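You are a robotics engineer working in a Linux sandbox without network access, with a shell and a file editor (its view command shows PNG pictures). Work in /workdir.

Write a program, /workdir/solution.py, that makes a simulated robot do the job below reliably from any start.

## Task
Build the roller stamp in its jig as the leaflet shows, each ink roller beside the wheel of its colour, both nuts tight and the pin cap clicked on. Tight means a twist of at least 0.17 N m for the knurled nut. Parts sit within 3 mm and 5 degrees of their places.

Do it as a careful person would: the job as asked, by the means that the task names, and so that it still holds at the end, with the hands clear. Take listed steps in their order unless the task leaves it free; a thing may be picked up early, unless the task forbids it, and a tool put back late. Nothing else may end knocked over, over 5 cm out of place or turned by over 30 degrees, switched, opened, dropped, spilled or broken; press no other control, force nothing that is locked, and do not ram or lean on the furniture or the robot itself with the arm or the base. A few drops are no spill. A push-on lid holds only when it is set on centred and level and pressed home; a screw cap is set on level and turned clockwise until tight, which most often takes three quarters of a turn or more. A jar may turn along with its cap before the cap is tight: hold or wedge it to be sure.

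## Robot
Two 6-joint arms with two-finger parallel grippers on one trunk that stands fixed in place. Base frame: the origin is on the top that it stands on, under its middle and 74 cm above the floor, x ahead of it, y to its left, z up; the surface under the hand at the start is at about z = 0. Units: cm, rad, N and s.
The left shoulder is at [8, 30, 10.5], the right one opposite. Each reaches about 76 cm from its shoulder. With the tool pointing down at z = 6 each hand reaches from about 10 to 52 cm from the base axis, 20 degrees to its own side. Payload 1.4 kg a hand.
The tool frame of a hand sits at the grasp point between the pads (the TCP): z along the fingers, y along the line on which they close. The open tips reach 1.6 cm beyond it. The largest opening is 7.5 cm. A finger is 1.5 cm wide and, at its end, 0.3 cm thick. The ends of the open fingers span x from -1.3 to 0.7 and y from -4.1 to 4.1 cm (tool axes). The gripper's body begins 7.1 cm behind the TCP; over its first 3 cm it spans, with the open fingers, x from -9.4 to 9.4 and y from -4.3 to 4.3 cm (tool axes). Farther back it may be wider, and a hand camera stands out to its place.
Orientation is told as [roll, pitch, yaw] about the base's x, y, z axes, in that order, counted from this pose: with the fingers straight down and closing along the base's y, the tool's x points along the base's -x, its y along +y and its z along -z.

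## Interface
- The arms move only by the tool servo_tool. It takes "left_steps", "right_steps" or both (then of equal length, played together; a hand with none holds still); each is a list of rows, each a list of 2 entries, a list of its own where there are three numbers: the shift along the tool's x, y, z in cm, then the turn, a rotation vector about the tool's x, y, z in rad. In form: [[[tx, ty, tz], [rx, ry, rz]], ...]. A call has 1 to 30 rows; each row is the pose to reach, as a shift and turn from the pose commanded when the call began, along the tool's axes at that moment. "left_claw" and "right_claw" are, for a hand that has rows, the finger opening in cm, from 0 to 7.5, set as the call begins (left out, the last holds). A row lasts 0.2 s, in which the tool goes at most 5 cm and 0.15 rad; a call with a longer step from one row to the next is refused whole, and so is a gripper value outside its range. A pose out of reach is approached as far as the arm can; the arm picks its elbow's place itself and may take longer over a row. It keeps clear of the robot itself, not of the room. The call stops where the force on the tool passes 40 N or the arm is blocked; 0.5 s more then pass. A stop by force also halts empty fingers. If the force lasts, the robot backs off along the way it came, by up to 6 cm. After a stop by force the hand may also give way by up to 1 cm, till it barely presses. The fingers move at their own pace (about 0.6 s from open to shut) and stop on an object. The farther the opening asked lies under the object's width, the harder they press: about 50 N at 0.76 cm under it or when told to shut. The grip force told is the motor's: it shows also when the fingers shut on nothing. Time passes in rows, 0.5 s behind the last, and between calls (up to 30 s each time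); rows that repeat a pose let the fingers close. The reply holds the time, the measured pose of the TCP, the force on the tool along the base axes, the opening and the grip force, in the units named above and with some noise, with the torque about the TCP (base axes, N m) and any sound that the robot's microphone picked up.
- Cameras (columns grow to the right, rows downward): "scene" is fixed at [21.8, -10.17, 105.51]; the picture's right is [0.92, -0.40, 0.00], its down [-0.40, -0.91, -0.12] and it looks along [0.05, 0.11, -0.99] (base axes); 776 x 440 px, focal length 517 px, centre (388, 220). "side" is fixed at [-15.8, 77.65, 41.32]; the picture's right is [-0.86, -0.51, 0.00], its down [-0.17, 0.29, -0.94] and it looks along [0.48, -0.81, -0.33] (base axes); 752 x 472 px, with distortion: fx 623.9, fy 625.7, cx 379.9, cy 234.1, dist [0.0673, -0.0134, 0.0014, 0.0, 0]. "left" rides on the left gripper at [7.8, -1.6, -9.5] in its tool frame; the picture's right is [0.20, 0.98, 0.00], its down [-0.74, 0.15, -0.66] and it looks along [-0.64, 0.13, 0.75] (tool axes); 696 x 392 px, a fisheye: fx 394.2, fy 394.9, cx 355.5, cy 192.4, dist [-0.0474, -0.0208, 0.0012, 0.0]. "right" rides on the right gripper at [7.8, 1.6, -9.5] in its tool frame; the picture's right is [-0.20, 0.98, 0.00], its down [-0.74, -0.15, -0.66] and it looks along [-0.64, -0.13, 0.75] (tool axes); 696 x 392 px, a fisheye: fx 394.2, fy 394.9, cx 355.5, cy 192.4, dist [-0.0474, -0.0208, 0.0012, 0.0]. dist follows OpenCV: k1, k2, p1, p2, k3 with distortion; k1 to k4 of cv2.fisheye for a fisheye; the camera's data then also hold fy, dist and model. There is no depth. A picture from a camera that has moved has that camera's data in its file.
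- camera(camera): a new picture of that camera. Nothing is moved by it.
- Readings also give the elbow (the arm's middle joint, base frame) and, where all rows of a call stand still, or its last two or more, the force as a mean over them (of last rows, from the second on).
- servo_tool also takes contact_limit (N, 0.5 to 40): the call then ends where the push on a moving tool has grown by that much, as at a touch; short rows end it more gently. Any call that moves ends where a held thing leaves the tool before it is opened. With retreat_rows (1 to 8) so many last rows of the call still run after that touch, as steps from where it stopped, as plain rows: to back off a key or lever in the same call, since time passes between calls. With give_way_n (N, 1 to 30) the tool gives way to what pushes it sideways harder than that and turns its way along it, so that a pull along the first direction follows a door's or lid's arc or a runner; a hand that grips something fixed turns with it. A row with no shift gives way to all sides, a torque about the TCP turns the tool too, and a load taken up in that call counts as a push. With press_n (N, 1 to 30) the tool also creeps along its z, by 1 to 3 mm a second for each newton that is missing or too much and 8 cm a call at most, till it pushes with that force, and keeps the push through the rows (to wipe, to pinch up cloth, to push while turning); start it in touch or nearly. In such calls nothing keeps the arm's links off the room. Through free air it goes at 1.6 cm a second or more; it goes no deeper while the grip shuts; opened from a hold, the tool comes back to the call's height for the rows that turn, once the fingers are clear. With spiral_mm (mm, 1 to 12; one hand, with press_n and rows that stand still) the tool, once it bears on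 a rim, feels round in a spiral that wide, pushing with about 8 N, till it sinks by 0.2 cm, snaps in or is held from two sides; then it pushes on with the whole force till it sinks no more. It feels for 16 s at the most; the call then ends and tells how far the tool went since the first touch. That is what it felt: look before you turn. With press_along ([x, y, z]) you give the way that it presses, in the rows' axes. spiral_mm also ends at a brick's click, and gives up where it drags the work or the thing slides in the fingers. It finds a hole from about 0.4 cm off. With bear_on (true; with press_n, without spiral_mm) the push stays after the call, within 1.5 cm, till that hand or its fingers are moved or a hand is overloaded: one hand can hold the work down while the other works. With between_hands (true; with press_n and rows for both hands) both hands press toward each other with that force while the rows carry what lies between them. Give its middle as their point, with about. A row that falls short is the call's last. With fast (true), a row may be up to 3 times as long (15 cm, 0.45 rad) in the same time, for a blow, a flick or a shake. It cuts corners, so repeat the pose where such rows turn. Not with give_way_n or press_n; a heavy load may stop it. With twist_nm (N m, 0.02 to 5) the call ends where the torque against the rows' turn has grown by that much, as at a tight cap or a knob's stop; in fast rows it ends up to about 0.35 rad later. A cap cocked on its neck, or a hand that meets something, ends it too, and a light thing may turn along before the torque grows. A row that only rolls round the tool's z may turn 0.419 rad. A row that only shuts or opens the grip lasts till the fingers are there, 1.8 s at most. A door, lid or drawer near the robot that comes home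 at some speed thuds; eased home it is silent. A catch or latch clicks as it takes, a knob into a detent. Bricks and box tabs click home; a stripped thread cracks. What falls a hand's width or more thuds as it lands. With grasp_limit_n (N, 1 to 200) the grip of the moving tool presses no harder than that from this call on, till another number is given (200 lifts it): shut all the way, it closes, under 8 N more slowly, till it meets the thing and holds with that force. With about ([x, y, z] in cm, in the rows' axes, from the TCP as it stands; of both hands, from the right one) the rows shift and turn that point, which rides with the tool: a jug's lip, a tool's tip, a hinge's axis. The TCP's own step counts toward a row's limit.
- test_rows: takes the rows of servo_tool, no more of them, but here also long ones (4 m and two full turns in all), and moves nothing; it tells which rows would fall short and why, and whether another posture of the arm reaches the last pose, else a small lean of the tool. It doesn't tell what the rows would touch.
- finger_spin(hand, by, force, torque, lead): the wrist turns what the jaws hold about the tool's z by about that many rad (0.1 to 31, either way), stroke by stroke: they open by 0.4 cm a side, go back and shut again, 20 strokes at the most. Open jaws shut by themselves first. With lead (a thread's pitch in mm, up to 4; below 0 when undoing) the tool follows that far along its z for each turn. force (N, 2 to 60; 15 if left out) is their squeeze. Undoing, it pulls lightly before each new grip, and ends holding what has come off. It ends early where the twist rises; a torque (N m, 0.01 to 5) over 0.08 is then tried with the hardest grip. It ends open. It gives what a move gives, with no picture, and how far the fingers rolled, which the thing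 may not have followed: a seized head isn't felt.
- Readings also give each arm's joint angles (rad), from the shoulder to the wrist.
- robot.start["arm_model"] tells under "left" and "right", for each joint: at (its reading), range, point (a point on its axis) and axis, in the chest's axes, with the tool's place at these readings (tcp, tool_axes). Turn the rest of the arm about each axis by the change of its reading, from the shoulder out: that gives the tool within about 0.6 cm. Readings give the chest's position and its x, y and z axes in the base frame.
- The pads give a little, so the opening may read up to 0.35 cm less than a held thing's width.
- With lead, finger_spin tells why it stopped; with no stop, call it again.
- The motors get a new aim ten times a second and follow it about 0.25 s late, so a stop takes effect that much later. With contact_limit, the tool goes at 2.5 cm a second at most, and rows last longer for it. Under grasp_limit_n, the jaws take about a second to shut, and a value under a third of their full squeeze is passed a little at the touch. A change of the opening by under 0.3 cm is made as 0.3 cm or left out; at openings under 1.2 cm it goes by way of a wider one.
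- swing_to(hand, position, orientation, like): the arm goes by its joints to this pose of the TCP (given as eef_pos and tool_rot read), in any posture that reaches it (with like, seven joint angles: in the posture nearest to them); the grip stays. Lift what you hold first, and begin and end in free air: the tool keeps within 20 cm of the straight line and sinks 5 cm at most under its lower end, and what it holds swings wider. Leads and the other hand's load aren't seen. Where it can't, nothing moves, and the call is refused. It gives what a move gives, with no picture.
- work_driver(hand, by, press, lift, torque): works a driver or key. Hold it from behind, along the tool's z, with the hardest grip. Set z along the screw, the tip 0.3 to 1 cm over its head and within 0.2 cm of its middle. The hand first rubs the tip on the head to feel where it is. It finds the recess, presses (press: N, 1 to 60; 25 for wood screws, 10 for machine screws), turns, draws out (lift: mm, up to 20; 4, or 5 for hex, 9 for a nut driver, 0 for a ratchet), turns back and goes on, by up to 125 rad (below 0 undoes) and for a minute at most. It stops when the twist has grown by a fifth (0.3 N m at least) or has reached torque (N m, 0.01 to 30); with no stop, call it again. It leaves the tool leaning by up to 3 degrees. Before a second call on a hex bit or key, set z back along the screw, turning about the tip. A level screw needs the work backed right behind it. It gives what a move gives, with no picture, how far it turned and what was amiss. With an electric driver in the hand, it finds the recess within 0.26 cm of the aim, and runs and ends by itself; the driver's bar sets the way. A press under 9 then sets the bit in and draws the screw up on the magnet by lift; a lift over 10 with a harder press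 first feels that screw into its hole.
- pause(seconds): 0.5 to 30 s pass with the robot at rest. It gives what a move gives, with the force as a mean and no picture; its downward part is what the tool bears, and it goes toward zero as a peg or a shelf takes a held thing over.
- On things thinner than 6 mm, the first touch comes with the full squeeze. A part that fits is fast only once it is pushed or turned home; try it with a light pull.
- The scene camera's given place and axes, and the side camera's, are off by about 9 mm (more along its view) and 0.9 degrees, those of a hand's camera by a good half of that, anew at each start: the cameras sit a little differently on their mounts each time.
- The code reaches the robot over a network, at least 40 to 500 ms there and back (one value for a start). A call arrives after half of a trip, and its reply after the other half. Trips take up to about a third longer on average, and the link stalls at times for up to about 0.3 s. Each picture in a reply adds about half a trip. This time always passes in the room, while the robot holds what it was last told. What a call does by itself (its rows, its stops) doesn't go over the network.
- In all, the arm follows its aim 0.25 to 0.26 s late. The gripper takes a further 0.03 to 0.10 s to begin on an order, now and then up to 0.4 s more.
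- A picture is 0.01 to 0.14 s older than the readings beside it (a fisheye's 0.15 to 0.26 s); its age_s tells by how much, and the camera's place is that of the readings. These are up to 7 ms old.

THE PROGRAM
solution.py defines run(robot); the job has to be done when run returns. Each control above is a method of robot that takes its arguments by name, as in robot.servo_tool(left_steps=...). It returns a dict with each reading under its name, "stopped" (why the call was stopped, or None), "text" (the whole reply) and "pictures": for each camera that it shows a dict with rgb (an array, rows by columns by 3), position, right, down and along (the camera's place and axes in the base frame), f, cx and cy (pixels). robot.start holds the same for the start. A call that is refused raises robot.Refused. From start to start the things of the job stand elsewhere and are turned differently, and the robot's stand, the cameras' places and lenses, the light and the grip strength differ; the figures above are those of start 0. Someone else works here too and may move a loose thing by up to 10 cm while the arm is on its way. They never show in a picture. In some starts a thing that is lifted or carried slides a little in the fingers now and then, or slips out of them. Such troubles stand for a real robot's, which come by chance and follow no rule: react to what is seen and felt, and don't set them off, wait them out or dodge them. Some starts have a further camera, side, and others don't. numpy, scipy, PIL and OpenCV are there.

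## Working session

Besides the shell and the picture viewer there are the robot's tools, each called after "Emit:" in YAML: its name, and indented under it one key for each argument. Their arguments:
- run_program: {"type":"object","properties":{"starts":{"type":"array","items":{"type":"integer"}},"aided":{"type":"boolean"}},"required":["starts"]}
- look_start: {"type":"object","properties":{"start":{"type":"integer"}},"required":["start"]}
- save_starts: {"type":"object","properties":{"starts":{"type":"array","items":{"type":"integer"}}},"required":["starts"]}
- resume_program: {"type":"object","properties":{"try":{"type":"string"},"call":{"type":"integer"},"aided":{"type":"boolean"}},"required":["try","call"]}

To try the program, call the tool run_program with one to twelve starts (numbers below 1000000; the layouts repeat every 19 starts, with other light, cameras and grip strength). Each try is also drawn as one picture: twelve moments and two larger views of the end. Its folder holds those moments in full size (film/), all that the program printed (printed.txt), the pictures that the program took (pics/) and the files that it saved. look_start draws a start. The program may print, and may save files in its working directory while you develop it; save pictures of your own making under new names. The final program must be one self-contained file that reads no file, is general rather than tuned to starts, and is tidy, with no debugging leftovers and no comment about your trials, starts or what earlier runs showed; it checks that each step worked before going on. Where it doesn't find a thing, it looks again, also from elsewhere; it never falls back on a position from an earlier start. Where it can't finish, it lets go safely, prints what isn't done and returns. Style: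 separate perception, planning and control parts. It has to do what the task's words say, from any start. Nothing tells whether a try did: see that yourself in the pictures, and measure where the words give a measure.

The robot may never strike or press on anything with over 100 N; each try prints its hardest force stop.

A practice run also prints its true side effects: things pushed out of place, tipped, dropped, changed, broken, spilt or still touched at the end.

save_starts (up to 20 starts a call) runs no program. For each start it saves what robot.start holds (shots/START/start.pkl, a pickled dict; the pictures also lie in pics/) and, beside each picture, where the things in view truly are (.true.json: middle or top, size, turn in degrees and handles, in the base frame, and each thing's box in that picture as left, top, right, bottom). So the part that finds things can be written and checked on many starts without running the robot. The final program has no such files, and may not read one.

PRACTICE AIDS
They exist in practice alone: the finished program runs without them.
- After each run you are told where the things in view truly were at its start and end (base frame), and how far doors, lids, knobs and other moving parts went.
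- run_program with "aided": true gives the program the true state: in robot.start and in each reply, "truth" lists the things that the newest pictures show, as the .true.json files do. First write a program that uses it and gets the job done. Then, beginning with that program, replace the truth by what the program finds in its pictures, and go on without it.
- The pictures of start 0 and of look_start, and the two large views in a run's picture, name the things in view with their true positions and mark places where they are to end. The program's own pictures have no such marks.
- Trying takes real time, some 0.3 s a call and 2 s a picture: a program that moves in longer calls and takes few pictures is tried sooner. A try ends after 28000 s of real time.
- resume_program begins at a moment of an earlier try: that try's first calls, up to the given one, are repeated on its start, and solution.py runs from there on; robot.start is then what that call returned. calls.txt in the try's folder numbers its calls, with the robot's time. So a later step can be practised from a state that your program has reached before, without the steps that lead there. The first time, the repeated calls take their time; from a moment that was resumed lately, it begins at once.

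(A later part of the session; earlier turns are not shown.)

Emit:
run_program:
  starts: [0,1,2,3,5,6,8,10,11,13,14,18]

```text
start 0: the program ran to its end; ended at 732 s after 337 calls; force stops 0; side effects: none; picture: runs/016_start0/film.png
truly, at the start (base frame, cm): red picture wheel middle [20.2, 6.6, 0.6], turned -93.0 degrees; red ink roller middle [26.5, -9.9, 1.0], turned 63.0 degrees; yellow picture wheel middle [42.7, 22.1, 0.6], turned -14.0 degrees; spacer ring middle [15.7, -0.8, 0.4], turned -148.0 degrees; yellow ink roller middle [28.9, -21.0, 1.0], turned -112.0 degrees; green picture wheel middle [19.3, 23.1, 0.6], turned 49.0 degrees; spacer ring middle [46.8, 5.1, 0.4], turned -144.0 degrees; green ink roller middle [47.3, -14.5, 1.0], turned -88.0 degrees; blue picture wheel middle [38.2, 34.7, 0.6], turned -85.0 degrees; spacer ring middle [47.1, 15.7, 0.4], turned 2.0 degrees; blue ink roller middle [14.5, -10.5, 1.0], turned -142.0 degrees; purple picture wheel middle [33.2, 22.6, 0.6], turned -3.0 degrees; spacer ring middle [20.6, -15.1, 0.4], turned -47.0 degrees; purple ink roller middle [28.3, -15.9, 1.0], turned -97.0 degrees; wooden grip middle [54.2, -24.0, 4.8], turned -172.0 degrees; side plate middle [44.0, 7.0, 1.3], turned -90.0 degrees
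truly, at the end (base frame, cm): red picture wheel middle [34.1, 9.3, 2.6], turned -49.0 degrees; red ink roller middle [26.5, -9.9, 1.0], turned 63.0 degrees; yellow picture wheel middle [34.0, 9.3, 4.4], turned -24.0 degrees; spacer ring middle [34.0, 9.3, 3.5], turned 100.0 degrees; yellow ink roller middle [28.9, -21.0, 1.0], turned -112.0 degrees; green picture wheel middle [34.1, 9.3, 6.3], turned 128.0 degrees; spacer ring middle [46.8, 5.1, 0.4], turned -144.0 degrees; green ink roller middle [47.3, -14.5, 1.0], turned -88.0 degrees; blue picture wheel middle [34.0, 9.3, 8.2], turned 84.0 degrees; spacer ring middle [34.1, 9.3, 7.3], turned 22.0 degrees; blue ink roller middle [14.5, -10.5, 1.0], turned -142.0 degrees; purple picture wheel middle [33.2, 22.6, 0.6], turned -3.0 degrees; spacer ring middle [34.1, 9.3, 5.4], turned -3.0 degrees; purple ink roller middle [28.3, -15.9, 1.0], turned -97.0 degrees; wooden grip middle [54.2, -24.0, 4.8], turned -172.0 degrees; side plate middle [44.0, 7.0, 1.3], turned -90.0 degrees
246 mounting the spacer: there is no room to take the spacer
252 mounting the spacer: there is no room to take the spacer
258 mounting the spacer: there is no room to take the spacer
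261 mounting the spacer: no spacer can be taken to its rod
265 mounting the spacer: the spacer is not where it was seen
271 mounting the spacer: the spacer is not where it was seen
317 mounting the spacer: there is no room to take the spacer
335 mounting the spacer: no spacer can be taken to its rod
337 Not done: mounting the spacer, mounting the purple wheel, mounting the red roller, mounting the yellow roller,

start 1: the program ran to its end; ended at 1325 s after 616 calls; force stops 0; side effects: none; picture: runs/016_start1/film.png
truly, at the start (base frame, cm): red picture wheel middle [21.0, 5.0, 0.6], turned -35.0 degrees; red ink roller middle [21.0, -9.3, 1.0], turned -1.0 degrees; yellow picture wheel middle [46.0, 21.5, 0.6], turned -91.0 degrees; spacer ring middle [20.1, -1.1, 0.4], turned 168.0 degrees; yellow ink roller middle [37.2, -28.1, 1.0], turned 36.0 degrees; green picture wheel middle [19.8, 15.4, 0.6], turned 150.0 degrees; spacer ring middle [38.4, 16.5, 0.4], turned -13.0 degrees; green ink roller middle [38.6, -15.9, 1.0], turned 176.0 degrees; blue picture wheel middle [36.6, 23.5, 0.6], turned 98.0 degrees; spacer ring middle [14.6, -5.9, 0.4], turned 44.0 degrees; blue ink roller middle [36.2, -20.5, 1.0], turned -90.0 degrees; purple picture wheel middle [18.6, 26.5, 0.6], turned 81.0 degrees; spacer ring middle [40.2, -9.5, 0.4], turned 44.0 degrees; purple ink roller middle [32.6, -11.7, 1.0], turned -71.0 degrees; wooden grip middle [28.1, -0.5, 4.8], turned -127.0 degrees; side plate middle [44.0, 7.0, 1.3], turned -90.0 degrees
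truly, at the end (base frame, cm): red picture wheel middle [34.0, 9.3, 2.5], turned 4.0 degrees; red ink roller middle [34.0, 5.7, 2.5], turned -21.0 degrees; yellow picture wheel middle [33.9, 9.3, 4.4], turned 110.0 degrees; spacer ring middle [34.0, 9.3, 3.5], turned 17.0 degrees; yellow ink roller middle [34.0, 5.6, 4.4], turned 74.0 degrees; green picture wheel middle [34.0, 9.3, 6.3], turned -78.0 degrees; spacer ring middle [34.0, 9.4, 9.1], turned -24.0 degrees; green ink roller middle [33.9, 5.7, 6.3], turned -155.0 degrees; blue picture wheel middle [33.9, 9.3, 8.2], turned 97.0 degrees; spacer ring middle [34.0, 9.3, 5.4], turned -85.0 degrees; blue ink roller middle [33.9, 5.7, 8.2], turned 29.0 degrees; purple picture wheel middle [34.0, 9.3, 10.1], turned 132.0 degrees; spacer ring middle [33.9, 9.3, 7.2], turned 38.0 degrees; purple ink roller middle [34.0, 5.7, 10.1], turned -110.0 degrees; wooden grip middle [33.9, -3.1, 6.4], turned 144.0 degrees; side plate middle [33.9, 3.1, 11.2], turned -90.0 degrees
123 mounting the spacer: the spacer is not where it was seen
468 mounting the grip: the grip is not where it was seen
579 tightening the nut: the stamp does not show as it should
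584 tightening the nut: the stamp does not show as it should
589 tightening the nut: the stamp does not show as it should
594 tightening the nut: the stamp does not show as it should
599 tightening the nut: the stamp does not show as it should
604 tightening the nut: the stamp does not show as it should
609 tightening the nut: the stamp does not show as it should
614 tightening the nut: the stamp does not show as it should
616 Not done: tightening the nut, mounting the nut, tightening the nut, mounting the pin cap, clicking on the pin

start 2: the program ran to its end; ended at 1246 s after 654 calls; force stops 0; side effects: none; picture: runs/016_start2/film.png
truly, at the start (base frame, cm): red picture wheel middle [24.4, 12.1, 0.6], turned 25.0 degrees; red ink roller middle [27.0, -14.6, 1.0], turned 20.0 degrees; yellow picture wheel middle [36.8, 21.6, 0.6], turned -78.0 degrees; spacer ring middle [43.7, 29.6, 0.4], turned 153.0 degrees; yellow ink roller middle [29.6, -21.0, 1.0], turned 149.0 degrees; green picture wheel middle [15.3, 19.8, 0.6], turned -85.0 degrees; spacer ring middle [30.7, 20.3, 0.4], turned 70.0 degrees; green ink roller middle [37.5, -18.8, 1.0], turned 37.0 degrees; blue picture wheel middle [36.5, 30.1, 0.6], turned -106.0 degrees; spacer ring middle [10.8, 11.7, 0.4], turned 176.0 degrees; blue ink roller middle [15.6, -3.5, 1.0], turned 138.0 degrees; purple picture wheel middle [29.2, 36.0, 0.6], turned 176.0 degrees; spacer ring middle [23.3, 0.3, 0.4], turned 156.0 degrees; purple ink roller middle [36.1, -13.0, 1.0], turned -61.0 degrees; wooden grip middle [43.1, -18.3, 4.8], turned 177.0 degrees; side plate middle [44.0, 7.0, 1.3], turned -90.0 degrees
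truly, at the end (base frame, cm): red picture wheel middle [34.0, 9.3, 2.6], turned -126.0 degrees; red ink roller middle [34.0, 5.6, 2.6], turned 19.0 degrees; yellow picture wheel middle [34.0, 9.4, 4.4], turned 52.0 degrees; spacer ring middle [34.0, 9.3, 9.1], turned 145.0 degrees; yellow ink roller middle [34.0, 5.7, 4.5], turned 157.0 degrees; green picture wheel middle [34.0, 9.4, 6.3], turned 5.0 degrees; spacer ring middle [34.0, 9.3, 7.3], turned 79.0 degrees; green ink roller middle [34.0, 5.7, 6.4], turned 105.0 degrees; blue picture wheel middle [34.0, 9.4, 8.2], turned 74.0 degrees; spacer ring middle [34.0, 9.3, 5.4], turned -26.0 degrees; blue ink roller middle [34.0, 5.7, 8.3], turned 128.0 degrees; purple picture wheel middle [34.0, 9.4, 10.1], turned -157.0 degrees; spacer ring middle [34.0, 9.3, 3.5], turned -161.0 degrees; purple ink roller middle [34.0, 5.6, 10.2], turned 18.0 degrees; wooden grip middle [43.1, -18.3, 4.8], turned 177.0 degrees; side plate middle [44.0, 7.0, 1.3], turned -90.0 degrees
435 mounting the grip: the grip is not where it was seen
452 mounting the grip: the grip is not where it was seen
478 mounting the grip: the grip is not where it was seen
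519 mounting the grip: the grip is not where it was seen
549 mounting the grip: the grip is not where it was seen
578 mounting the grip: the grip is not where it was seen
623 mounting the grip: the grip is not where it was seen
652 mounting the grip: the grip is not where it was seen
654 Not done: mounting the grip, mounting the side plate, mounting the nut, tightening the nut, mounting the nut,

start 3: the program ran to its end; ended at 1081 s after 579 calls; force stops 0; side effects: none; picture: runs/016_start3/film.png
truly, at the start (base frame, cm): red picture wheel middle [23.1, 6.8, 0.6], turned -33.0 degrees; red ink roller middle [20.7, -20.5, 1.0], turned -92.0 degrees; yellow picture wheel middle [43.9, 19.2, 0.6], turned -94.0 degrees; spacer ring middle [22.3, -6.0, 0.4], turned 150.0 degrees; yellow ink roller middle [29.9, -24.9, 1.0], turned 25.0 degrees; green picture wheel middle [12.3, 15.4, 0.6], turned 171.0 degrees; spacer ring middle [22.5, 21.5, 0.4], turned -90.0 degrees; green ink roller middle [35.4, -13.9, 1.0], turned -109.0 degrees; blue picture wheel middle [40.0, 27.1, 0.6], turned 19.0 degrees; spacer ring middle [31.6, 34.8, 0.4], turned -103.0 degrees; blue ink roller middle [16.1, -3.9, 1.0], turned -53.0 degrees; purple picture wheel middle [31.6, 25.8, 0.6], turned -112.0 degrees; spacer ring middle [38.9, -26.0, 0.4], turned 164.0 degrees; purple ink roller middle [26.2, -1.7, 1.0], turned 81.0 degrees; wooden grip middle [26.8, -18.9, 4.8], turned 143.0 degrees; side plate middle [44.0, 7.0, 1.3], turned -90.0 degrees
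truly, at the end (base frame, cm): red picture wheel middle [34.0, 9.3, 2.5], turned -55.0 degrees; red ink roller middle [34.0, 5.7, 2.5], turned 7.0 degrees; yellow picture wheel middle [34.0, 9.3, 4.4], turned 154.0 degrees; spacer ring middle [34.0, 9.3, 3.5], turned 149.0 degrees; yellow ink roller middle [34.0, 5.7, 4.4], turned 28.0 degrees; green picture wheel middle [34.0, 9.3, 6.3], turned 140.0 degrees; green ink roller middle [34.0, 5.7, 6.3], turned -107.0 degrees; blue picture wheel middle [34.0, 9.4, 8.2], turned -53.0 degrees; spacer ring middle [34.0, 9.3, 9.1], turned -148.0 degrees; blue ink roller middle [33.9, 5.6, 8.2], turned -74.0 degrees; purple picture wheel middle [34.0, 9.3, 10.1], turned 177.0 degrees; spacer ring middle [34.0, 9.4, 7.2], turned -161.0 degrees; purple ink roller middle [34.0, 5.6, 10.1], turned 79.0 degrees; wooden grip middle [34.0, -3.2, 6.4], turned 152.0 degrees; side plate middle [34.0, 3.1, 11.2], turned -90.0 degrees; knurled nut middle [34.0, 9.3, 12.8], turned -7.0 degrees
128 mounting the spacer: the spacer is not where it was seen
542 tightening the nut: the stamp does not show as it should
547 tightening the nut: the stamp does not show as it should
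552 tightening the nut: the stamp does not show as it should
557 tightening the nut: the stamp does not show as it should
562 tightening the nut: the stamp does not show as it should
567 tightening the nut: the stamp does not show as it should
572 tightening the nut: the stamp does not show as it should
577 tightening the nut: the stamp does not show as it should
579 Not done: tightening the nut, mounting the nut, tightening the nut, mounting the pin cap, clicking on the pin

start 5: the program ran to its end; ended at 1425 s after 732 calls; force stops 0; side effects: none; picture: runs/016_start5/film.png
truly, at the start (base frame, cm): red picture wheel middle [33.5, 20.7, 0.6], turned -79.0 degrees; red ink roller middle [13.8, -13.1, 1.0], turned -134.0 degrees; yellow picture wheel middle [43.3, 20.2, 0.6], turned 44.0 degrees; spacer ring middle [32.5, 30.9, 0.4], turned 177.0 degrees; yellow ink roller middle [46.4, -12.5, 1.0], turned -170.0 degrees; green picture wheel middle [20.7, 8.4, 0.6], turned -86.0 degrees; spacer ring middle [21.5, 30.3, 0.4], turned -46.0 degrees; green ink roller middle [41.3, -12.1, 1.0], turned -85.0 degrees; blue picture wheel middle [40.2, 36.3, 0.6], turned 56.0 degrees; spacer ring middle [38.5, -32.8, 0.4], turned -111.0 degrees; blue ink roller middle [12.2, -4.7, 1.0], turned 97.0 degrees; purple picture wheel middle [20.5, 22.9, 0.6], turned -62.0 degrees; spacer ring middle [25.9, -10.1, 0.4], turned 50.0 degrees; purple ink roller middle [34.3, -22.2, 1.0], turned 106.0 degrees; wooden grip middle [55.0, -26.5, 4.8], turned -166.0 degrees; side plate middle [44.0, 7.0, 1.3], turned -90.0 degrees
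truly, at the end (base frame, cm): red picture wheel middle [33.9, 9.3, 2.5], turned -58.0 degrees; red ink roller middle [34.0, 5.6, 2.6], turned -145.0 degrees; yellow picture wheel middle [34.0, 9.2, 4.4], turned 43.0 degrees; spacer ring middle [34.0, 9.3, 7.2], turned 167.0 degrees; yellow ink roller middle [34.0, 5.6, 4.5], turned -77.0 degrees; green picture wheel middle [34.0, 9.3, 6.3], turned -35.0 degrees; spacer ring middle [34.0, 9.2, 5.4], turned 19.0 degrees; green ink roller middle [34.0, 5.6, 6.4], turned -83.0 degrees; blue picture wheel middle [33.9, 9.3, 8.2], turned -136.0 degrees; spacer ring middle [34.0, 9.2, 9.1], turned 1.0 degrees; blue ink roller middle [33.9, 5.6, 8.3], turned 87.0 degrees; purple picture wheel middle [34.0, 9.3, 10.1], turned 29.0 degrees; spacer ring middle [34.0, 9.2, 3.5], turned -59.0 degrees; purple ink roller middle [33.9, 5.6, 10.2], turned 179.0 degrees; wooden grip middle [55.0, -26.5, 4.8], turned -166.0 degrees; side plate middle [44.0, 7.0, 1.3], turned -90.0 degrees
469 mounting the grip: the grip is not where it was seen
475 mounting the grip: the grip is not where it was seen
510 mounting the grip: the grip is not where it was seen
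554 mounting the grip: the grip is not where it was seen
598 mounting the grip: the grip is not where it was seen
642 mounting the grip: the grip is not where it was seen
686 mounting the grip: the grip is not where it was seen
730 mounting the grip: the grip is not where it was seen
732 Not done: mounting the grip, mounting the side plate, mounting the nut, tightening the nut, mounting the nut,

start 6: the program ran to its end; ended at 1343 s after 614 calls; force stops 0; side effects: none; picture: runs/016_start6/film.png
truly, at the start (base frame, cm): red picture wheel middle [30.4, 21.2, 0.6], turned -125.0 degrees; red ink roller middle [29.7, -16.3, 1.0], turned -37.0 degrees; yellow picture wheel middle [47.3, 23.4, 0.6], turned -83.0 degrees; spacer ring middle [18.2, -6.5, 0.4], turned 45.0 degrees; yellow ink roller middle [22.5, -21.5, 1.0], turned 126.0 degrees; green picture wheel middle [22.4, 13.0, 0.6], turned 30.0 degrees; spacer ring middle [43.2, -23.9, 0.4], turned 19.0 degrees; green ink roller middle [34.5, -17.5, 1.0], turned -106.0 degrees; blue picture wheel middle [41.9, 31.7, 0.6], turned -4.0 degrees; spacer ring middle [34.7, -22.5, 0.4], turned -154.0 degrees; blue ink roller middle [23.7, 1.8, 1.0], turned 56.0 degrees; purple picture wheel middle [27.3, 35.0, 0.6], turned -173.0 degrees; spacer ring middle [14.5, 17.7, 0.4], turned -134.0 degrees; purple ink roller middle [34.7, -11.4, 1.0], turned -109.0 degrees; wooden grip middle [27.7, -5.2, 4.8], turned 46.0 degrees; side plate middle [44.0, 7.0, 1.3], turned -90.0 degrees
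truly, at the end (base frame, cm): red picture wheel middle [34.0, 9.2, 2.5], turned -99.0 degrees; red ink roller middle [34.0, 5.5, 2.5], turned 75.0 degrees; yellow picture wheel middle [33.9, 9.1, 4.4], turned -149.0 degrees; spacer ring middle [34.0, 9.2, 3.5], turned -100.0 degrees; yellow ink roller middle [34.0, 5.4, 4.4], turned -109.0 degrees; green picture wheel middle [34.0, 9.1, 6.3], turned 131.0 degrees; spacer ring middle [33.9, 9.2, 9.1], turned 79.0 degrees; green ink roller middle [34.0, 5.5, 6.3], turned -84.0 degrees; blue picture wheel middle [33.9, 9.1, 8.2], turned -23.0 degrees; spacer ring middle [33.9, 9.2, 7.2], turned -159.0 degrees; blue ink roller middle [33.9, 5.5, 8.2], turned -75.0 degrees; purple picture wheel middle [34.0, 9.2, 10.1], turned -103.0 degrees; spacer ring middle [34.0, 9.1, 5.4], turned -25.0 degrees; purple ink roller middle [34.0, 5.5, 10.1], turned -81.0 degrees; wooden grip middle [34.0, -3.4, 6.4], turned -30.0 degrees; side plate middle [34.0, 3.0, 11.2], turned -91.0 degrees
442 mounting the grip: the grip is not where it was seen
459 mounting the grip: the grip is not where it was seen
513 mounting the side plate: no side plate can be taken to its rod
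577 tightening the nut: the stamp does not show as it should
582 tightening the nut: the stamp does not show as it should
587 tightening the nut: the stamp does not show as it should
592 tightening the nut: the stamp does not show as it should
597 tightening the nut: the stamp does not show as it should
602 tightening the nut: the stamp does not show as it should
607 tightening the nut: the stamp does not show as it should
612 tightening the nut: the stamp does not show as it should
614 Not done: tightening the nut, mounting the nut, tightening the nut, mounting the pin cap, clicking on the pin

start 8: the program ran to its end; ended at 774 s after 317 calls; force stops 0; side effects: none; picture: runs/016_start8/film.png
truly, at the start (base frame, cm): red picture wheel middle [18.7, -0.4, 0.6], turned -58.0 degrees; red ink roller middle [26.9, -25.8, 1.0], turned -138.0 degrees; yellow picture wheel middle [37.9, 14.8, 0.6], turned -86.0 degrees; spacer ring middle [10.8, -10.3, 0.4], turned -65.0 degrees; yellow ink roller middle [38.3, -23.6, 1.0], turned 83.0 degrees; green picture wheel middle [20.2, 13.5, 0.6], turned 71.0 degrees; spacer ring middle [10.7, -0.5, 0.4], turned -67.0 degrees; green ink roller middle [35.5, -16.7, 1.0], turned -83.0 degrees; blue picture wheel middle [35.1, 26.2, 0.6], turned -88.0 degrees; spacer ring middle [5.7, -18.1, 0.4], turned 26.0 degrees; blue ink roller middle [17.0, -14.3, 1.0], turned 122.0 degrees; purple picture wheel middle [15.5, 23.7, 0.6], turned 22.0 degrees; spacer ring middle [12.0, -5.1, 0.4], turned -18.0 degrees; purple ink roller middle [24.9, -17.2, 1.0], turned 75.0 degrees; wooden grip middle [41.6, -33.2, 4.8], turned 25.0 degrees; side plate middle [39.0, 2.0, 1.3], turned -90.0 degrees
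truly, at the end (base frame, cm): red picture wheel middle [29.0, 4.3, 2.6], turned 152.0 degrees; red ink roller middle [26.9, -25.8, 1.0], turned -138.0 degrees; yellow picture wheel middle [28.9, 4.3, 4.4], turned -83.0 degrees; spacer ring middle [29.0, 4.3, 7.3], turned 11.0 degrees; yellow ink roller middle [38.3, -23.6, 1.0], turned 83.0 degrees; green picture wheel middle [28.9, 4.3, 6.3], turned 172.0 degrees; spacer ring middle [28.9, 4.3, 3.5], turned 69.0 degrees; green ink roller middle [35.5, -16.7, 1.0], turned -83.0 degrees; blue picture wheel middle [28.9, 4.3, 8.2], turned -108.0 degrees; spacer ring middle [5.7, -18.1, 0.4], turned 26.0 degrees; blue ink roller middle [17.0, -14.3, 1.0], turned 122.0 degrees; purple picture wheel middle [15.5, 23.7, 0.6], turned 22.0 degrees; spacer ring middle [29.0, 4.3, 5.4], turned 31.0 degrees; purple ink roller middle [24.9, -17.2, 1.0], turned 75.0 degrees; wooden grip middle [41.6, -33.2, 4.8], turned 25.0 degrees; side plate middle [39.0, 2.0, 1.3], turned -90.0 degrees
245 mounting the spacer: the fingers met something beside the spacer
254 mounting the spacer: there is no room to take the spacer
262 mounting the spacer: there is no room to take the spacer
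274 mounting the spacer: the fingers met something beside the spacer
283 mounting the spacer: there is no room to take the spacer
291 mounting the spacer: there is no room to take the spacer
299 mounting the spacer: there is no room to take the spacer
313 mounting the spacer: the fingers met something beside the spacer
317 Not done: mounting the spacer, mounting the purple wheel, mounting the red roller, mounting the yellow roller,

start 10: the program ran to its end; ended at 1197 s after 579 calls; force stops 0; side effects: letters leaflet was pushed out of place; picture: runs/016_start10/film.png
truly, at the start (base frame, cm): red picture wheel middle [34.8, 24.9, 0.6], turned 100.0 degrees; red ink roller middle [32.2, -22.3, 1.0], turned -25.0 degrees; yellow picture wheel middle [45.0, 27.4, 0.6], turned -88.0 degrees; spacer ring middle [40.7, 17.8, 0.4], turned 179.0 degrees; yellow ink roller middle [25.3, -6.7, 1.0], turned -13.0 degrees; green picture wheel middle [19.7, 25.5, 0.6], turned -102.0 degrees; spacer ring middle [7.4, 0.8, 0.4], turned -116.0 degrees; green ink roller middle [42.0, -4.8, 1.0], turned -76.0 degrees; blue picture wheel middle [45.5, 36.0, 0.6], turned -17.0 degrees; spacer ring middle [14.9, 6.7, 0.4], turned -70.0 degrees; blue ink roller middle [20.4, -8.5, 1.0], turned 3.0 degrees; purple picture wheel middle [32.5, 37.8, 0.6], turned -58.0 degrees; spacer ring middle [30.2, -13.7, 0.4], turned 64.0 degrees; purple ink roller middle [31.2, -6.5, 1.0], turned -47.0 degrees; wooden grip middle [39.5, -10.8, 4.8], turned 150.0 degrees; side plate middle [44.0, 12.0, 1.3], turned -90.0 degrees
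truly, at the end (base frame, cm): red picture wheel middle [34.0, 14.2, 2.6], turned 150.0 degrees; red ink roller middle [32.2, -22.3, 1.0], turned -25.0 degrees; yellow picture wheel middle [33.9, 14.2, 4.4], turned 111.0 degrees; spacer ring middle [40.7, 17.8, 0.4], turned 179.0 degrees; yellow ink roller middle [25.3, -6.7, 1.0], turned -13.0 degrees; green picture wheel middle [34.0, 14.1, 6.3], turned -21.0 degrees; spacer ring middle [34.0, 14.2, 7.3], turned -30.0 degrees; green ink roller middle [42.0, -4.8, 1.0], turned -76.0 degrees; blue picture wheel middle [33.9, 14.2, 8.2], turned -46.0 degrees; spacer ring middle [34.0, 14.2, 3.5], turned 16.0 degrees; blue ink roller middle [20.4, -8.5, 1.0], turned 3.0 degrees; purple picture wheel middle [32.5, 37.8, 0.6], turned -58.0 degrees; purple ink roller middle [31.2, -6.5, 1.0], turned -47.0 degrees; wooden grip middle [39.5, -10.8, 4.8], turned 150.0 degrees; side plate middle [44.0, 12.0, 1.3], turned -90.0 degrees; knurled nut middle [42.4, 0.2, 0.6], turned 92.0 degrees
180 mounting the spacer: the spacer is not where it was seen
188 mounting the spacer: the spacer is not where it was seen
294 mounting the spacer: the spacer is not where it was seen
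326 mounting the spacer: the spacer is not where it was seen
367 mounting the spacer: no spacer can be taken to its rod
408 mounting the spacer: no spacer can be taken to its rod
454 mounting the spacer: the spacer is not where it was seen
495 mounting the spacer: no spacer can be taken to its rod
536 mounting the spacer: no spacer can be taken to its rod
577 mounting the spacer: no spacer can be taken to its rod
579 Not done: mounting the spacer, mounting the purple wheel, mounting the red roller, mounting the yellow roller,

start 11: the program ran to its end; ended at 2099 s after 974 calls; force stops 0; side effects: roller frame was pushed out of place; picture: runs/016_start11/film.png
truly, at the start (base frame, cm): red picture wheel middle [40.8, 30.1, 0.6], turned -101.0 degrees; red ink roller middle [44.6, -8.4, 1.0], turned 157.0 degrees; yellow picture wheel middle [46.4, 40.8, 0.6], turned 93.0 degrees; spacer ring middle [16.3, 13.9, 0.4], turned -170.0 degrees; yellow ink roller middle [24.6, -6.3, 1.0], turned -85.0 degrees; green picture wheel middle [21.3, 22.4, 0.6], turned 33.0 degrees; spacer ring middle [46.9, 29.8, 0.4], turned 155.0 degrees; green ink roller middle [40.8, -0.7, 1.0], turned -122.0 degrees; blue picture wheel middle [27.8, 36.4, 0.6], turned -37.0 degrees; spacer ring middle [31.2, -3.8, 0.4], turned -13.0 degrees; blue ink roller middle [10.9, 12.6, 1.0], turned 140.0 degrees; purple picture wheel middle [34.0, 46.0, 0.6], turned 171.0 degrees; spacer ring middle [16.7, -16.1, 0.4], turned -15.0 degrees; purple ink roller middle [22.5, 3.2, 1.0], turned 88.0 degrees; wooden grip middle [29.3, -19.5, 4.8], turned -170.0 degrees; side plate middle [44.0, 17.0, 1.3], turned -90.0 degrees
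truly, at the end (base frame, cm): red picture wheel middle [33.6, 13.5, 2.7], turned -42.0 degrees; red ink roller middle [32.9, 9.9, 2.9], turned -163.0 degrees; yellow picture wheel middle [33.8, 13.5, 4.6], turned 53.0 degrees; spacer ring middle [33.7, 13.5, 3.6], turned -53.0 degrees; yellow ink roller middle [33.0, 9.9, 4.8], turned -123.0 degrees; green picture wheel middle [34.0, 13.6, 6.4], turned 120.0 degrees; spacer ring middle [33.9, 13.5, 5.5], turned 129.0 degrees; green ink roller middle [33.3, 10.0, 6.7], turned -116.0 degrees; blue picture wheel middle [34.2, 13.6, 8.3], turned -8.0 degrees; spacer ring middle [34.1, 13.6, 7.4], turned -128.0 degrees; blue ink roller middle [33.5, 10.0, 8.5], turned 135.0 degrees; purple picture wheel middle [34.4, 13.7, 10.2], turned 125.0 degrees; spacer ring middle [34.3, 13.7, 9.3], turned 24.0 degrees; purple ink roller middle [33.7, 10.1, 10.4], turned 37.0 degrees; wooden grip middle [40.6, 3.4, 2.2], turned -108.0 degrees; side plate middle [44.3, 16.9, 1.3], turned -90.0 degrees
190 mounting the spacer: stopped in row 1 (left hand): the held thing left the tool; the commanded pose is now the
478 mounting the grip: the grip is not where it was seen
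484 mounting the grip: the grip is not where it was seen
508 mounting the grip: the grip is not where it was seen
534 mounting the grip: the grip is not where it was seen
711 mounting the side plate: no side plate can be taken to its rod
743 mounting the side plate: no side plate can be taken to its rod
864 mounting the side plate: the side plate does not go onto its rod
890 mounting the nut: the fingers did not close on the nut
937 tightening the nut: the stamp does not show as it should
942 tightening the nut: the stamp does not show as it should
947 tightening the nut: the stamp does not show as it should
952 tightening the nut: the stamp does not show as it should
957 tightening the nut: the stamp does not show as it should
962 tightening the nut: the stamp does not show as it should
967 tightening the nut: the stamp does not show as it should
972 tightening the nut: the stamp does not show as it should
974 Not done: tightening the nut, mounting the nut, tightening the nut, mounting the pin cap, clicking on the pin

start 13: the program ran to its end; ended at 1005 s after 477 calls; force stops 0; side effects: none; picture: runs/016_start13/film.png
truly, at the start (base frame, cm): red picture wheel middle [33.8, 41.8, 0.6], turned -97.0 degrees; red ink roller middle [18.1, -2.3, 1.0], turned -145.0 degrees; yellow picture wheel middle [42.9, 41.4, 0.6], turned -72.0 degrees; spacer ring middle [45.8, 35.0, 0.4], turned 179.0 degrees; yellow ink roller middle [37.6, 2.2, 1.0], turned 161.0 degrees; green picture wheel middle [21.2, 24.1, 0.6], turned -61.0 degrees; spacer ring middle [28.2, 3.7, 0.4], turned -47.0 degrees; green ink roller middle [46.2, 9.0, 1.0], turned -74.0 degrees; blue picture wheel middle [34.8, 50.3, 0.6], turned -113.0 degrees; spacer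 ring middle [26.4, 43.6, 0.4], turned -21.0 degrees; blue ink roller middle [21.3, 3.8, 1.0], turned 21.0 degrees; purple picture wheel middle [13.2, 44.3, 0.6], turned 102.0 degrees; spacer ring middle [33.0, 6.3, 0.4], turned -76.0 degrees; purple ink roller middle [38.1, 7.3, 1.0], turned -91.0 degrees; wooden grip middle [14.0, 12.5, 4.8], turned -55.0 degrees; side plate middle [44.0, 27.0, 1.3], turned -90.0 degrees
truly, at the end (base frame, cm): red picture wheel middle [34.0, 29.3, 2.6], turned -85.0 degrees; red ink roller middle [18.1, -2.3, 1.0], turned -145.0 degrees; yellow picture wheel middle [34.0, 29.2, 4.4], turned -84.0 degrees; spacer ring middle [45.8, 35.0, 0.4], turned 179.0 degrees; yellow ink roller middle [37.6, 2.2, 1.0], turned 161.0 degrees; green picture wheel middle [33.9, 29.2, 6.3], turned -149.0 degrees; spacer ring middle [34.0, 29.2, 3.5], turned 24.0 degrees; green ink roller middle [46.2, 9.0, 1.0], turned -74.0 degrees; blue picture wheel middle [34.0, 29.2, 8.2], turned 38.0 degrees; spacer ring middle [34.0, 29.2, 5.4], turned 79.0 degrees; blue ink roller middle [21.3, 3.8, 1.0], turned 21.0 degrees; purple picture wheel middle [13.2, 44.3, 0.6], turned 102.0 degrees; spacer ring middle [34.0, 29.3, 7.3], turned -31.0 degrees; purple ink roller middle [38.1, 7.3, 1.0], turned -91.0 degrees; wooden grip middle [14.0, 12.5, 4.8], turned -55.0 degrees; side plate middle [44.0, 27.0, 1.3], turned -90.0 degrees
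281 mounting the spacer: the spacer is not where it was seen
287 mounting the spacer: the spacer is not where it was seen
311 mounting the spacer: the spacer is not where it was seen
357 mounting the spacer: the spacer is not where it was seen
398 mounting the spacer: no spacer can be taken to its rod
421 mounting the spacer: the spacer is not where it was seen
450 mounting the spacer: the spacer is not where it was seen
474 mounting the spacer: the spacer is not where it was seen
477 Not done: mounting the spacer, mounting the purple wheel, mounting the red roller, mounting the yellow roller,

start 14: the program ran to its end; ended at 1266 s after 599 calls; force stops 0; side effects: none; picture: runs/016_start14/film.png
truly, at the start (base frame, cm): red picture wheel middle [32.0, 12.6, 0.6], turned 53.0 degrees; red ink roller middle [24.6, -8.3, 1.0], turned 111.0 degrees; yellow picture wheel middle [44.0, 20.3, 0.6], turned 167.0 degrees; spacer ring middle [32.1, -25.8, 0.4], turned 35.0 degrees; yellow ink roller middle [41.2, -27.6, 1.0], turned -6.0 degrees; green picture wheel middle [9.6, 8.4, 0.6], turned -16.0 degrees; spacer ring middle [19.5, 7.0, 0.4], turned 42.0 degrees; green ink roller middle [43.2, -10.9, 1.0], turned -13.0 degrees; blue picture wheel middle [48.9, 29.4, 0.6], turned -43.0 degrees; spacer ring middle [46.6, -18.9, 0.4], turned -134.0 degrees; blue ink roller middle [12.7, -3.7, 1.0], turned 51.0 degrees; purple picture wheel middle [26.5, 24.3, 0.6], turned 171.0 degrees; spacer ring middle [25.9, -35.1, 0.4], turned 24.0 degrees; purple ink roller middle [18.4, -6.9, 1.0], turned 139.0 degrees; wooden grip middle [38.4, -34.0, 4.8], turned 113.0 degrees; side plate middle [44.0, 2.0, 1.3], turned -90.0 degrees
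truly, at the end (base frame, cm): red picture wheel middle [34.0, 4.2, 2.5], turned -87.0 degrees; red ink roller middle [34.0, 0.5, 2.5], turned 100.0 degrees; yellow picture wheel middle [34.0, 4.3, 4.4], turned 98.0 degrees; spacer ring middle [34.0, 4.2, 9.1], turned 72.0 degrees; yellow ink roller middle [34.0, 0.6, 4.4], turned 157.0 degrees; green picture wheel middle [34.0, 4.2, 6.3], turned -76.0 degrees; spacer ring middle [34.0, 4.2, 3.5], turned 14.0 degrees; green ink roller middle [34.0, 0.6, 6.3], turned 45.0 degrees; blue picture wheel middle [34.0, 4.3, 8.2], turned -123.0 degrees; blue ink roller middle [34.0, 0.6, 8.2], turned 73.0 degrees; purple picture wheel middle [34.0, 4.2, 10.1], turned 111.0 degrees; spacer ring middle [34.0, 4.3, 7.2], turned 142.0 degrees; purple ink roller middle [34.0, 0.6, 10.1], turned 153.0 degrees; wooden grip middle [33.9, -8.2, 6.4], turned 162.0 degrees; side plate middle [33.9, -2.0, 11.2], turned -91.0 degrees; knurled nut middle [49.2, -2.3, 0.6], turned -102.0 degrees
562 tightening the nut: the stamp does not show as it should
567 tightening the nut: the stamp does not show as it should
572 tightening the nut: the stamp does not show as it should
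577 tightening the nut: the stamp does not show as it should
582 tightening the nut: the stamp does not show as it should
587 tightening the nut: the stamp does not show as it should
592 tightening the nut: the stamp does not show as it should
597 tightening the nut: the stamp does not show as it should
599 Not done: tightening the nut, mounting the nut, tightening the nut, mounting the pin cap, clicking on the pin

start 18: the program ran to its end; ended at 1382 s after 723 calls; force stops 0; side effects: none; picture: runs/016_start18/film.png
truly, at the start (base frame, cm): red picture wheel middle [22.1, 34.7, 0.6], turned -126.0 degrees; red ink roller middle [34.7, 12.5, 1.0], turned 81.0 degrees; yellow picture wheel middle [36.5, 48.4, 0.6], turned 116.0 degrees; spacer ring middle [39.7, 65.3, 0.4], turned -16.0 degrees; yellow ink roller middle [30.7, 6.0, 1.0], turned -82.0 degrees; green picture wheel middle [24.1, 43.1, 0.6], turned 17.0 degrees; spacer ring middle [43.5, 23.1, 0.4], turned -162.0 degrees; green ink roller middle [45.2, 17.9, 1.0], turned 157.0 degrees; blue picture wheel middle [46.4, 65.4, 0.6], turned -123.0 degrees; spacer ring middle [18.6, 22.8, 0.4], turned -152.0 degrees; blue ink roller middle [14.4, 12.6, 1.0], turned -82.0 degrees; purple picture wheel middle [25.9, 51.3, 0.6], turned -115.0 degrees; spacer ring middle [13.4, 58.8, 0.4], turned -128.0 degrees; purple ink roller middle [24.6, 21.2, 1.0], turned 106.0 degrees; wooden grip middle [56.8, 5.9, 4.8], turned 115.0 degrees; side plate middle [44.0, 37.0, 1.3], turned -90.0 degrees
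truly, at the end (base frame, cm): red picture wheel middle [34.1, 39.4, 2.6], turned -28.0 degrees; red ink roller middle [34.0, 35.6, 2.5], turned -81.0 degrees; yellow picture wheel middle [34.0, 39.3, 4.4], turned 125.0 degrees; spacer ring middle [34.0, 39.3, 9.1], turned -51.0 degrees; yellow ink roller middle [34.0, 35.7, 4.4], turned -32.0 degrees; green picture wheel middle [34.1, 39.4, 6.3], turned 47.0 degrees; spacer ring middle [34.0, 39.3, 7.3], turned -54.0 degrees; green ink roller middle [34.1, 35.6, 6.3], turned -170.0 degrees; blue picture wheel middle [34.0, 39.3, 8.2], turned -104.0 degrees; spacer ring middle [34.1, 39.3, 5.4], turned 68.0 degrees; blue ink roller middle [34.1, 35.6, 8.2], turned -107.0 degrees; purple picture wheel middle [34.0, 39.3, 10.1], turned -167.0 degrees; spacer ring middle [34.1, 39.3, 3.5], turned 17.0 degrees; purple ink roller middle [34.1, 35.6, 10.1], turned 98.0 degrees; wooden grip middle [33.9, 26.8, 6.4], turned 124.0 degrees; side plate middle [34.0, 33.1, 11.2], turned -90.0 degrees
246 mounting the spacer: the fingers did not close on the spacer
466 mounting the grip: the grip is not where it was seen
542 mounting the side plate: no side plate can be taken to its rod
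583 mounting the side plate: no side plate can be taken to its rod
624 mounting the side plate: no side plate can be taken to its rod
686 tightening the nut: the stamp does not show as it should
691 tightening the nut: the stamp does not show as it should
696 tightening the nut: the stamp does not show as it should
701 tightening the nut: the stamp does not show as it should
706 tightening the nut: the stamp does not show as it should
711 tightening the nut: the stamp does not show as it should
716 tightening the nut: the stamp does not show as it should
721 tightening the nut: the stamp does not show as it should
723 Not done: tightening the nut, mounting the nut, tightening the nut, mounting the pin cap, clicking on the pin
```

```bash
cd /workdir && ls && wc -l src/*.py && ls dev && ls runs | tail -30
```

```text
build.py
dev
pics
runs
shots
solution.py
src
start0
   14 src/00_header.py
  187 src/10_geometry.py
   67 src/15_solids.py
  169 src/20_things.py
  179 src/30_edges.py
  218 src/35_finding.py
  136 src/40_calibration.py
   61 src/45_table.py
  256 src/50_planning.py
  100 src/60_control.py
  322 src/65_hand.py
  158 src/70_job.py
 1867 total
base.py
e1.py
e2.py
e3.py
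fitk.py
fitk2.py
fitk3.py
gauge.py
geo_all.py
geo_finger.py
geo_jig.py
geo_parts.py
geo_rods.py
geofit.py
goq.py
kin.py
landmarks.py
load.py
logging_robot.py
mkresume.py
nutlib.py
r3.py
r4.py
r5.py
r6.py
r7.py
replay.py
resume_data.py
runs.py
sfm.py
sfm_poses.pkl
show.py
src_old
stiff.py
test_cal.py
test_find.py
test_plan.py
util.py
views5.py
viz.py
wrap.py
x1.py
x2.py
x3.py
004_start15
005_start15
005_start4
006_start15
007_start15
007_start4
008_start15
009_start15
010_start0
010_start1
010_start15
010_start2
011_start15
012_start15
013_start15
014_start15
015_start0
015_start18
016_start0
016_start1
016_start10
016_start11
016_start13
016_start14
016_start18
016_start2
016_start3
016_start5
016_start6
016_start8
```

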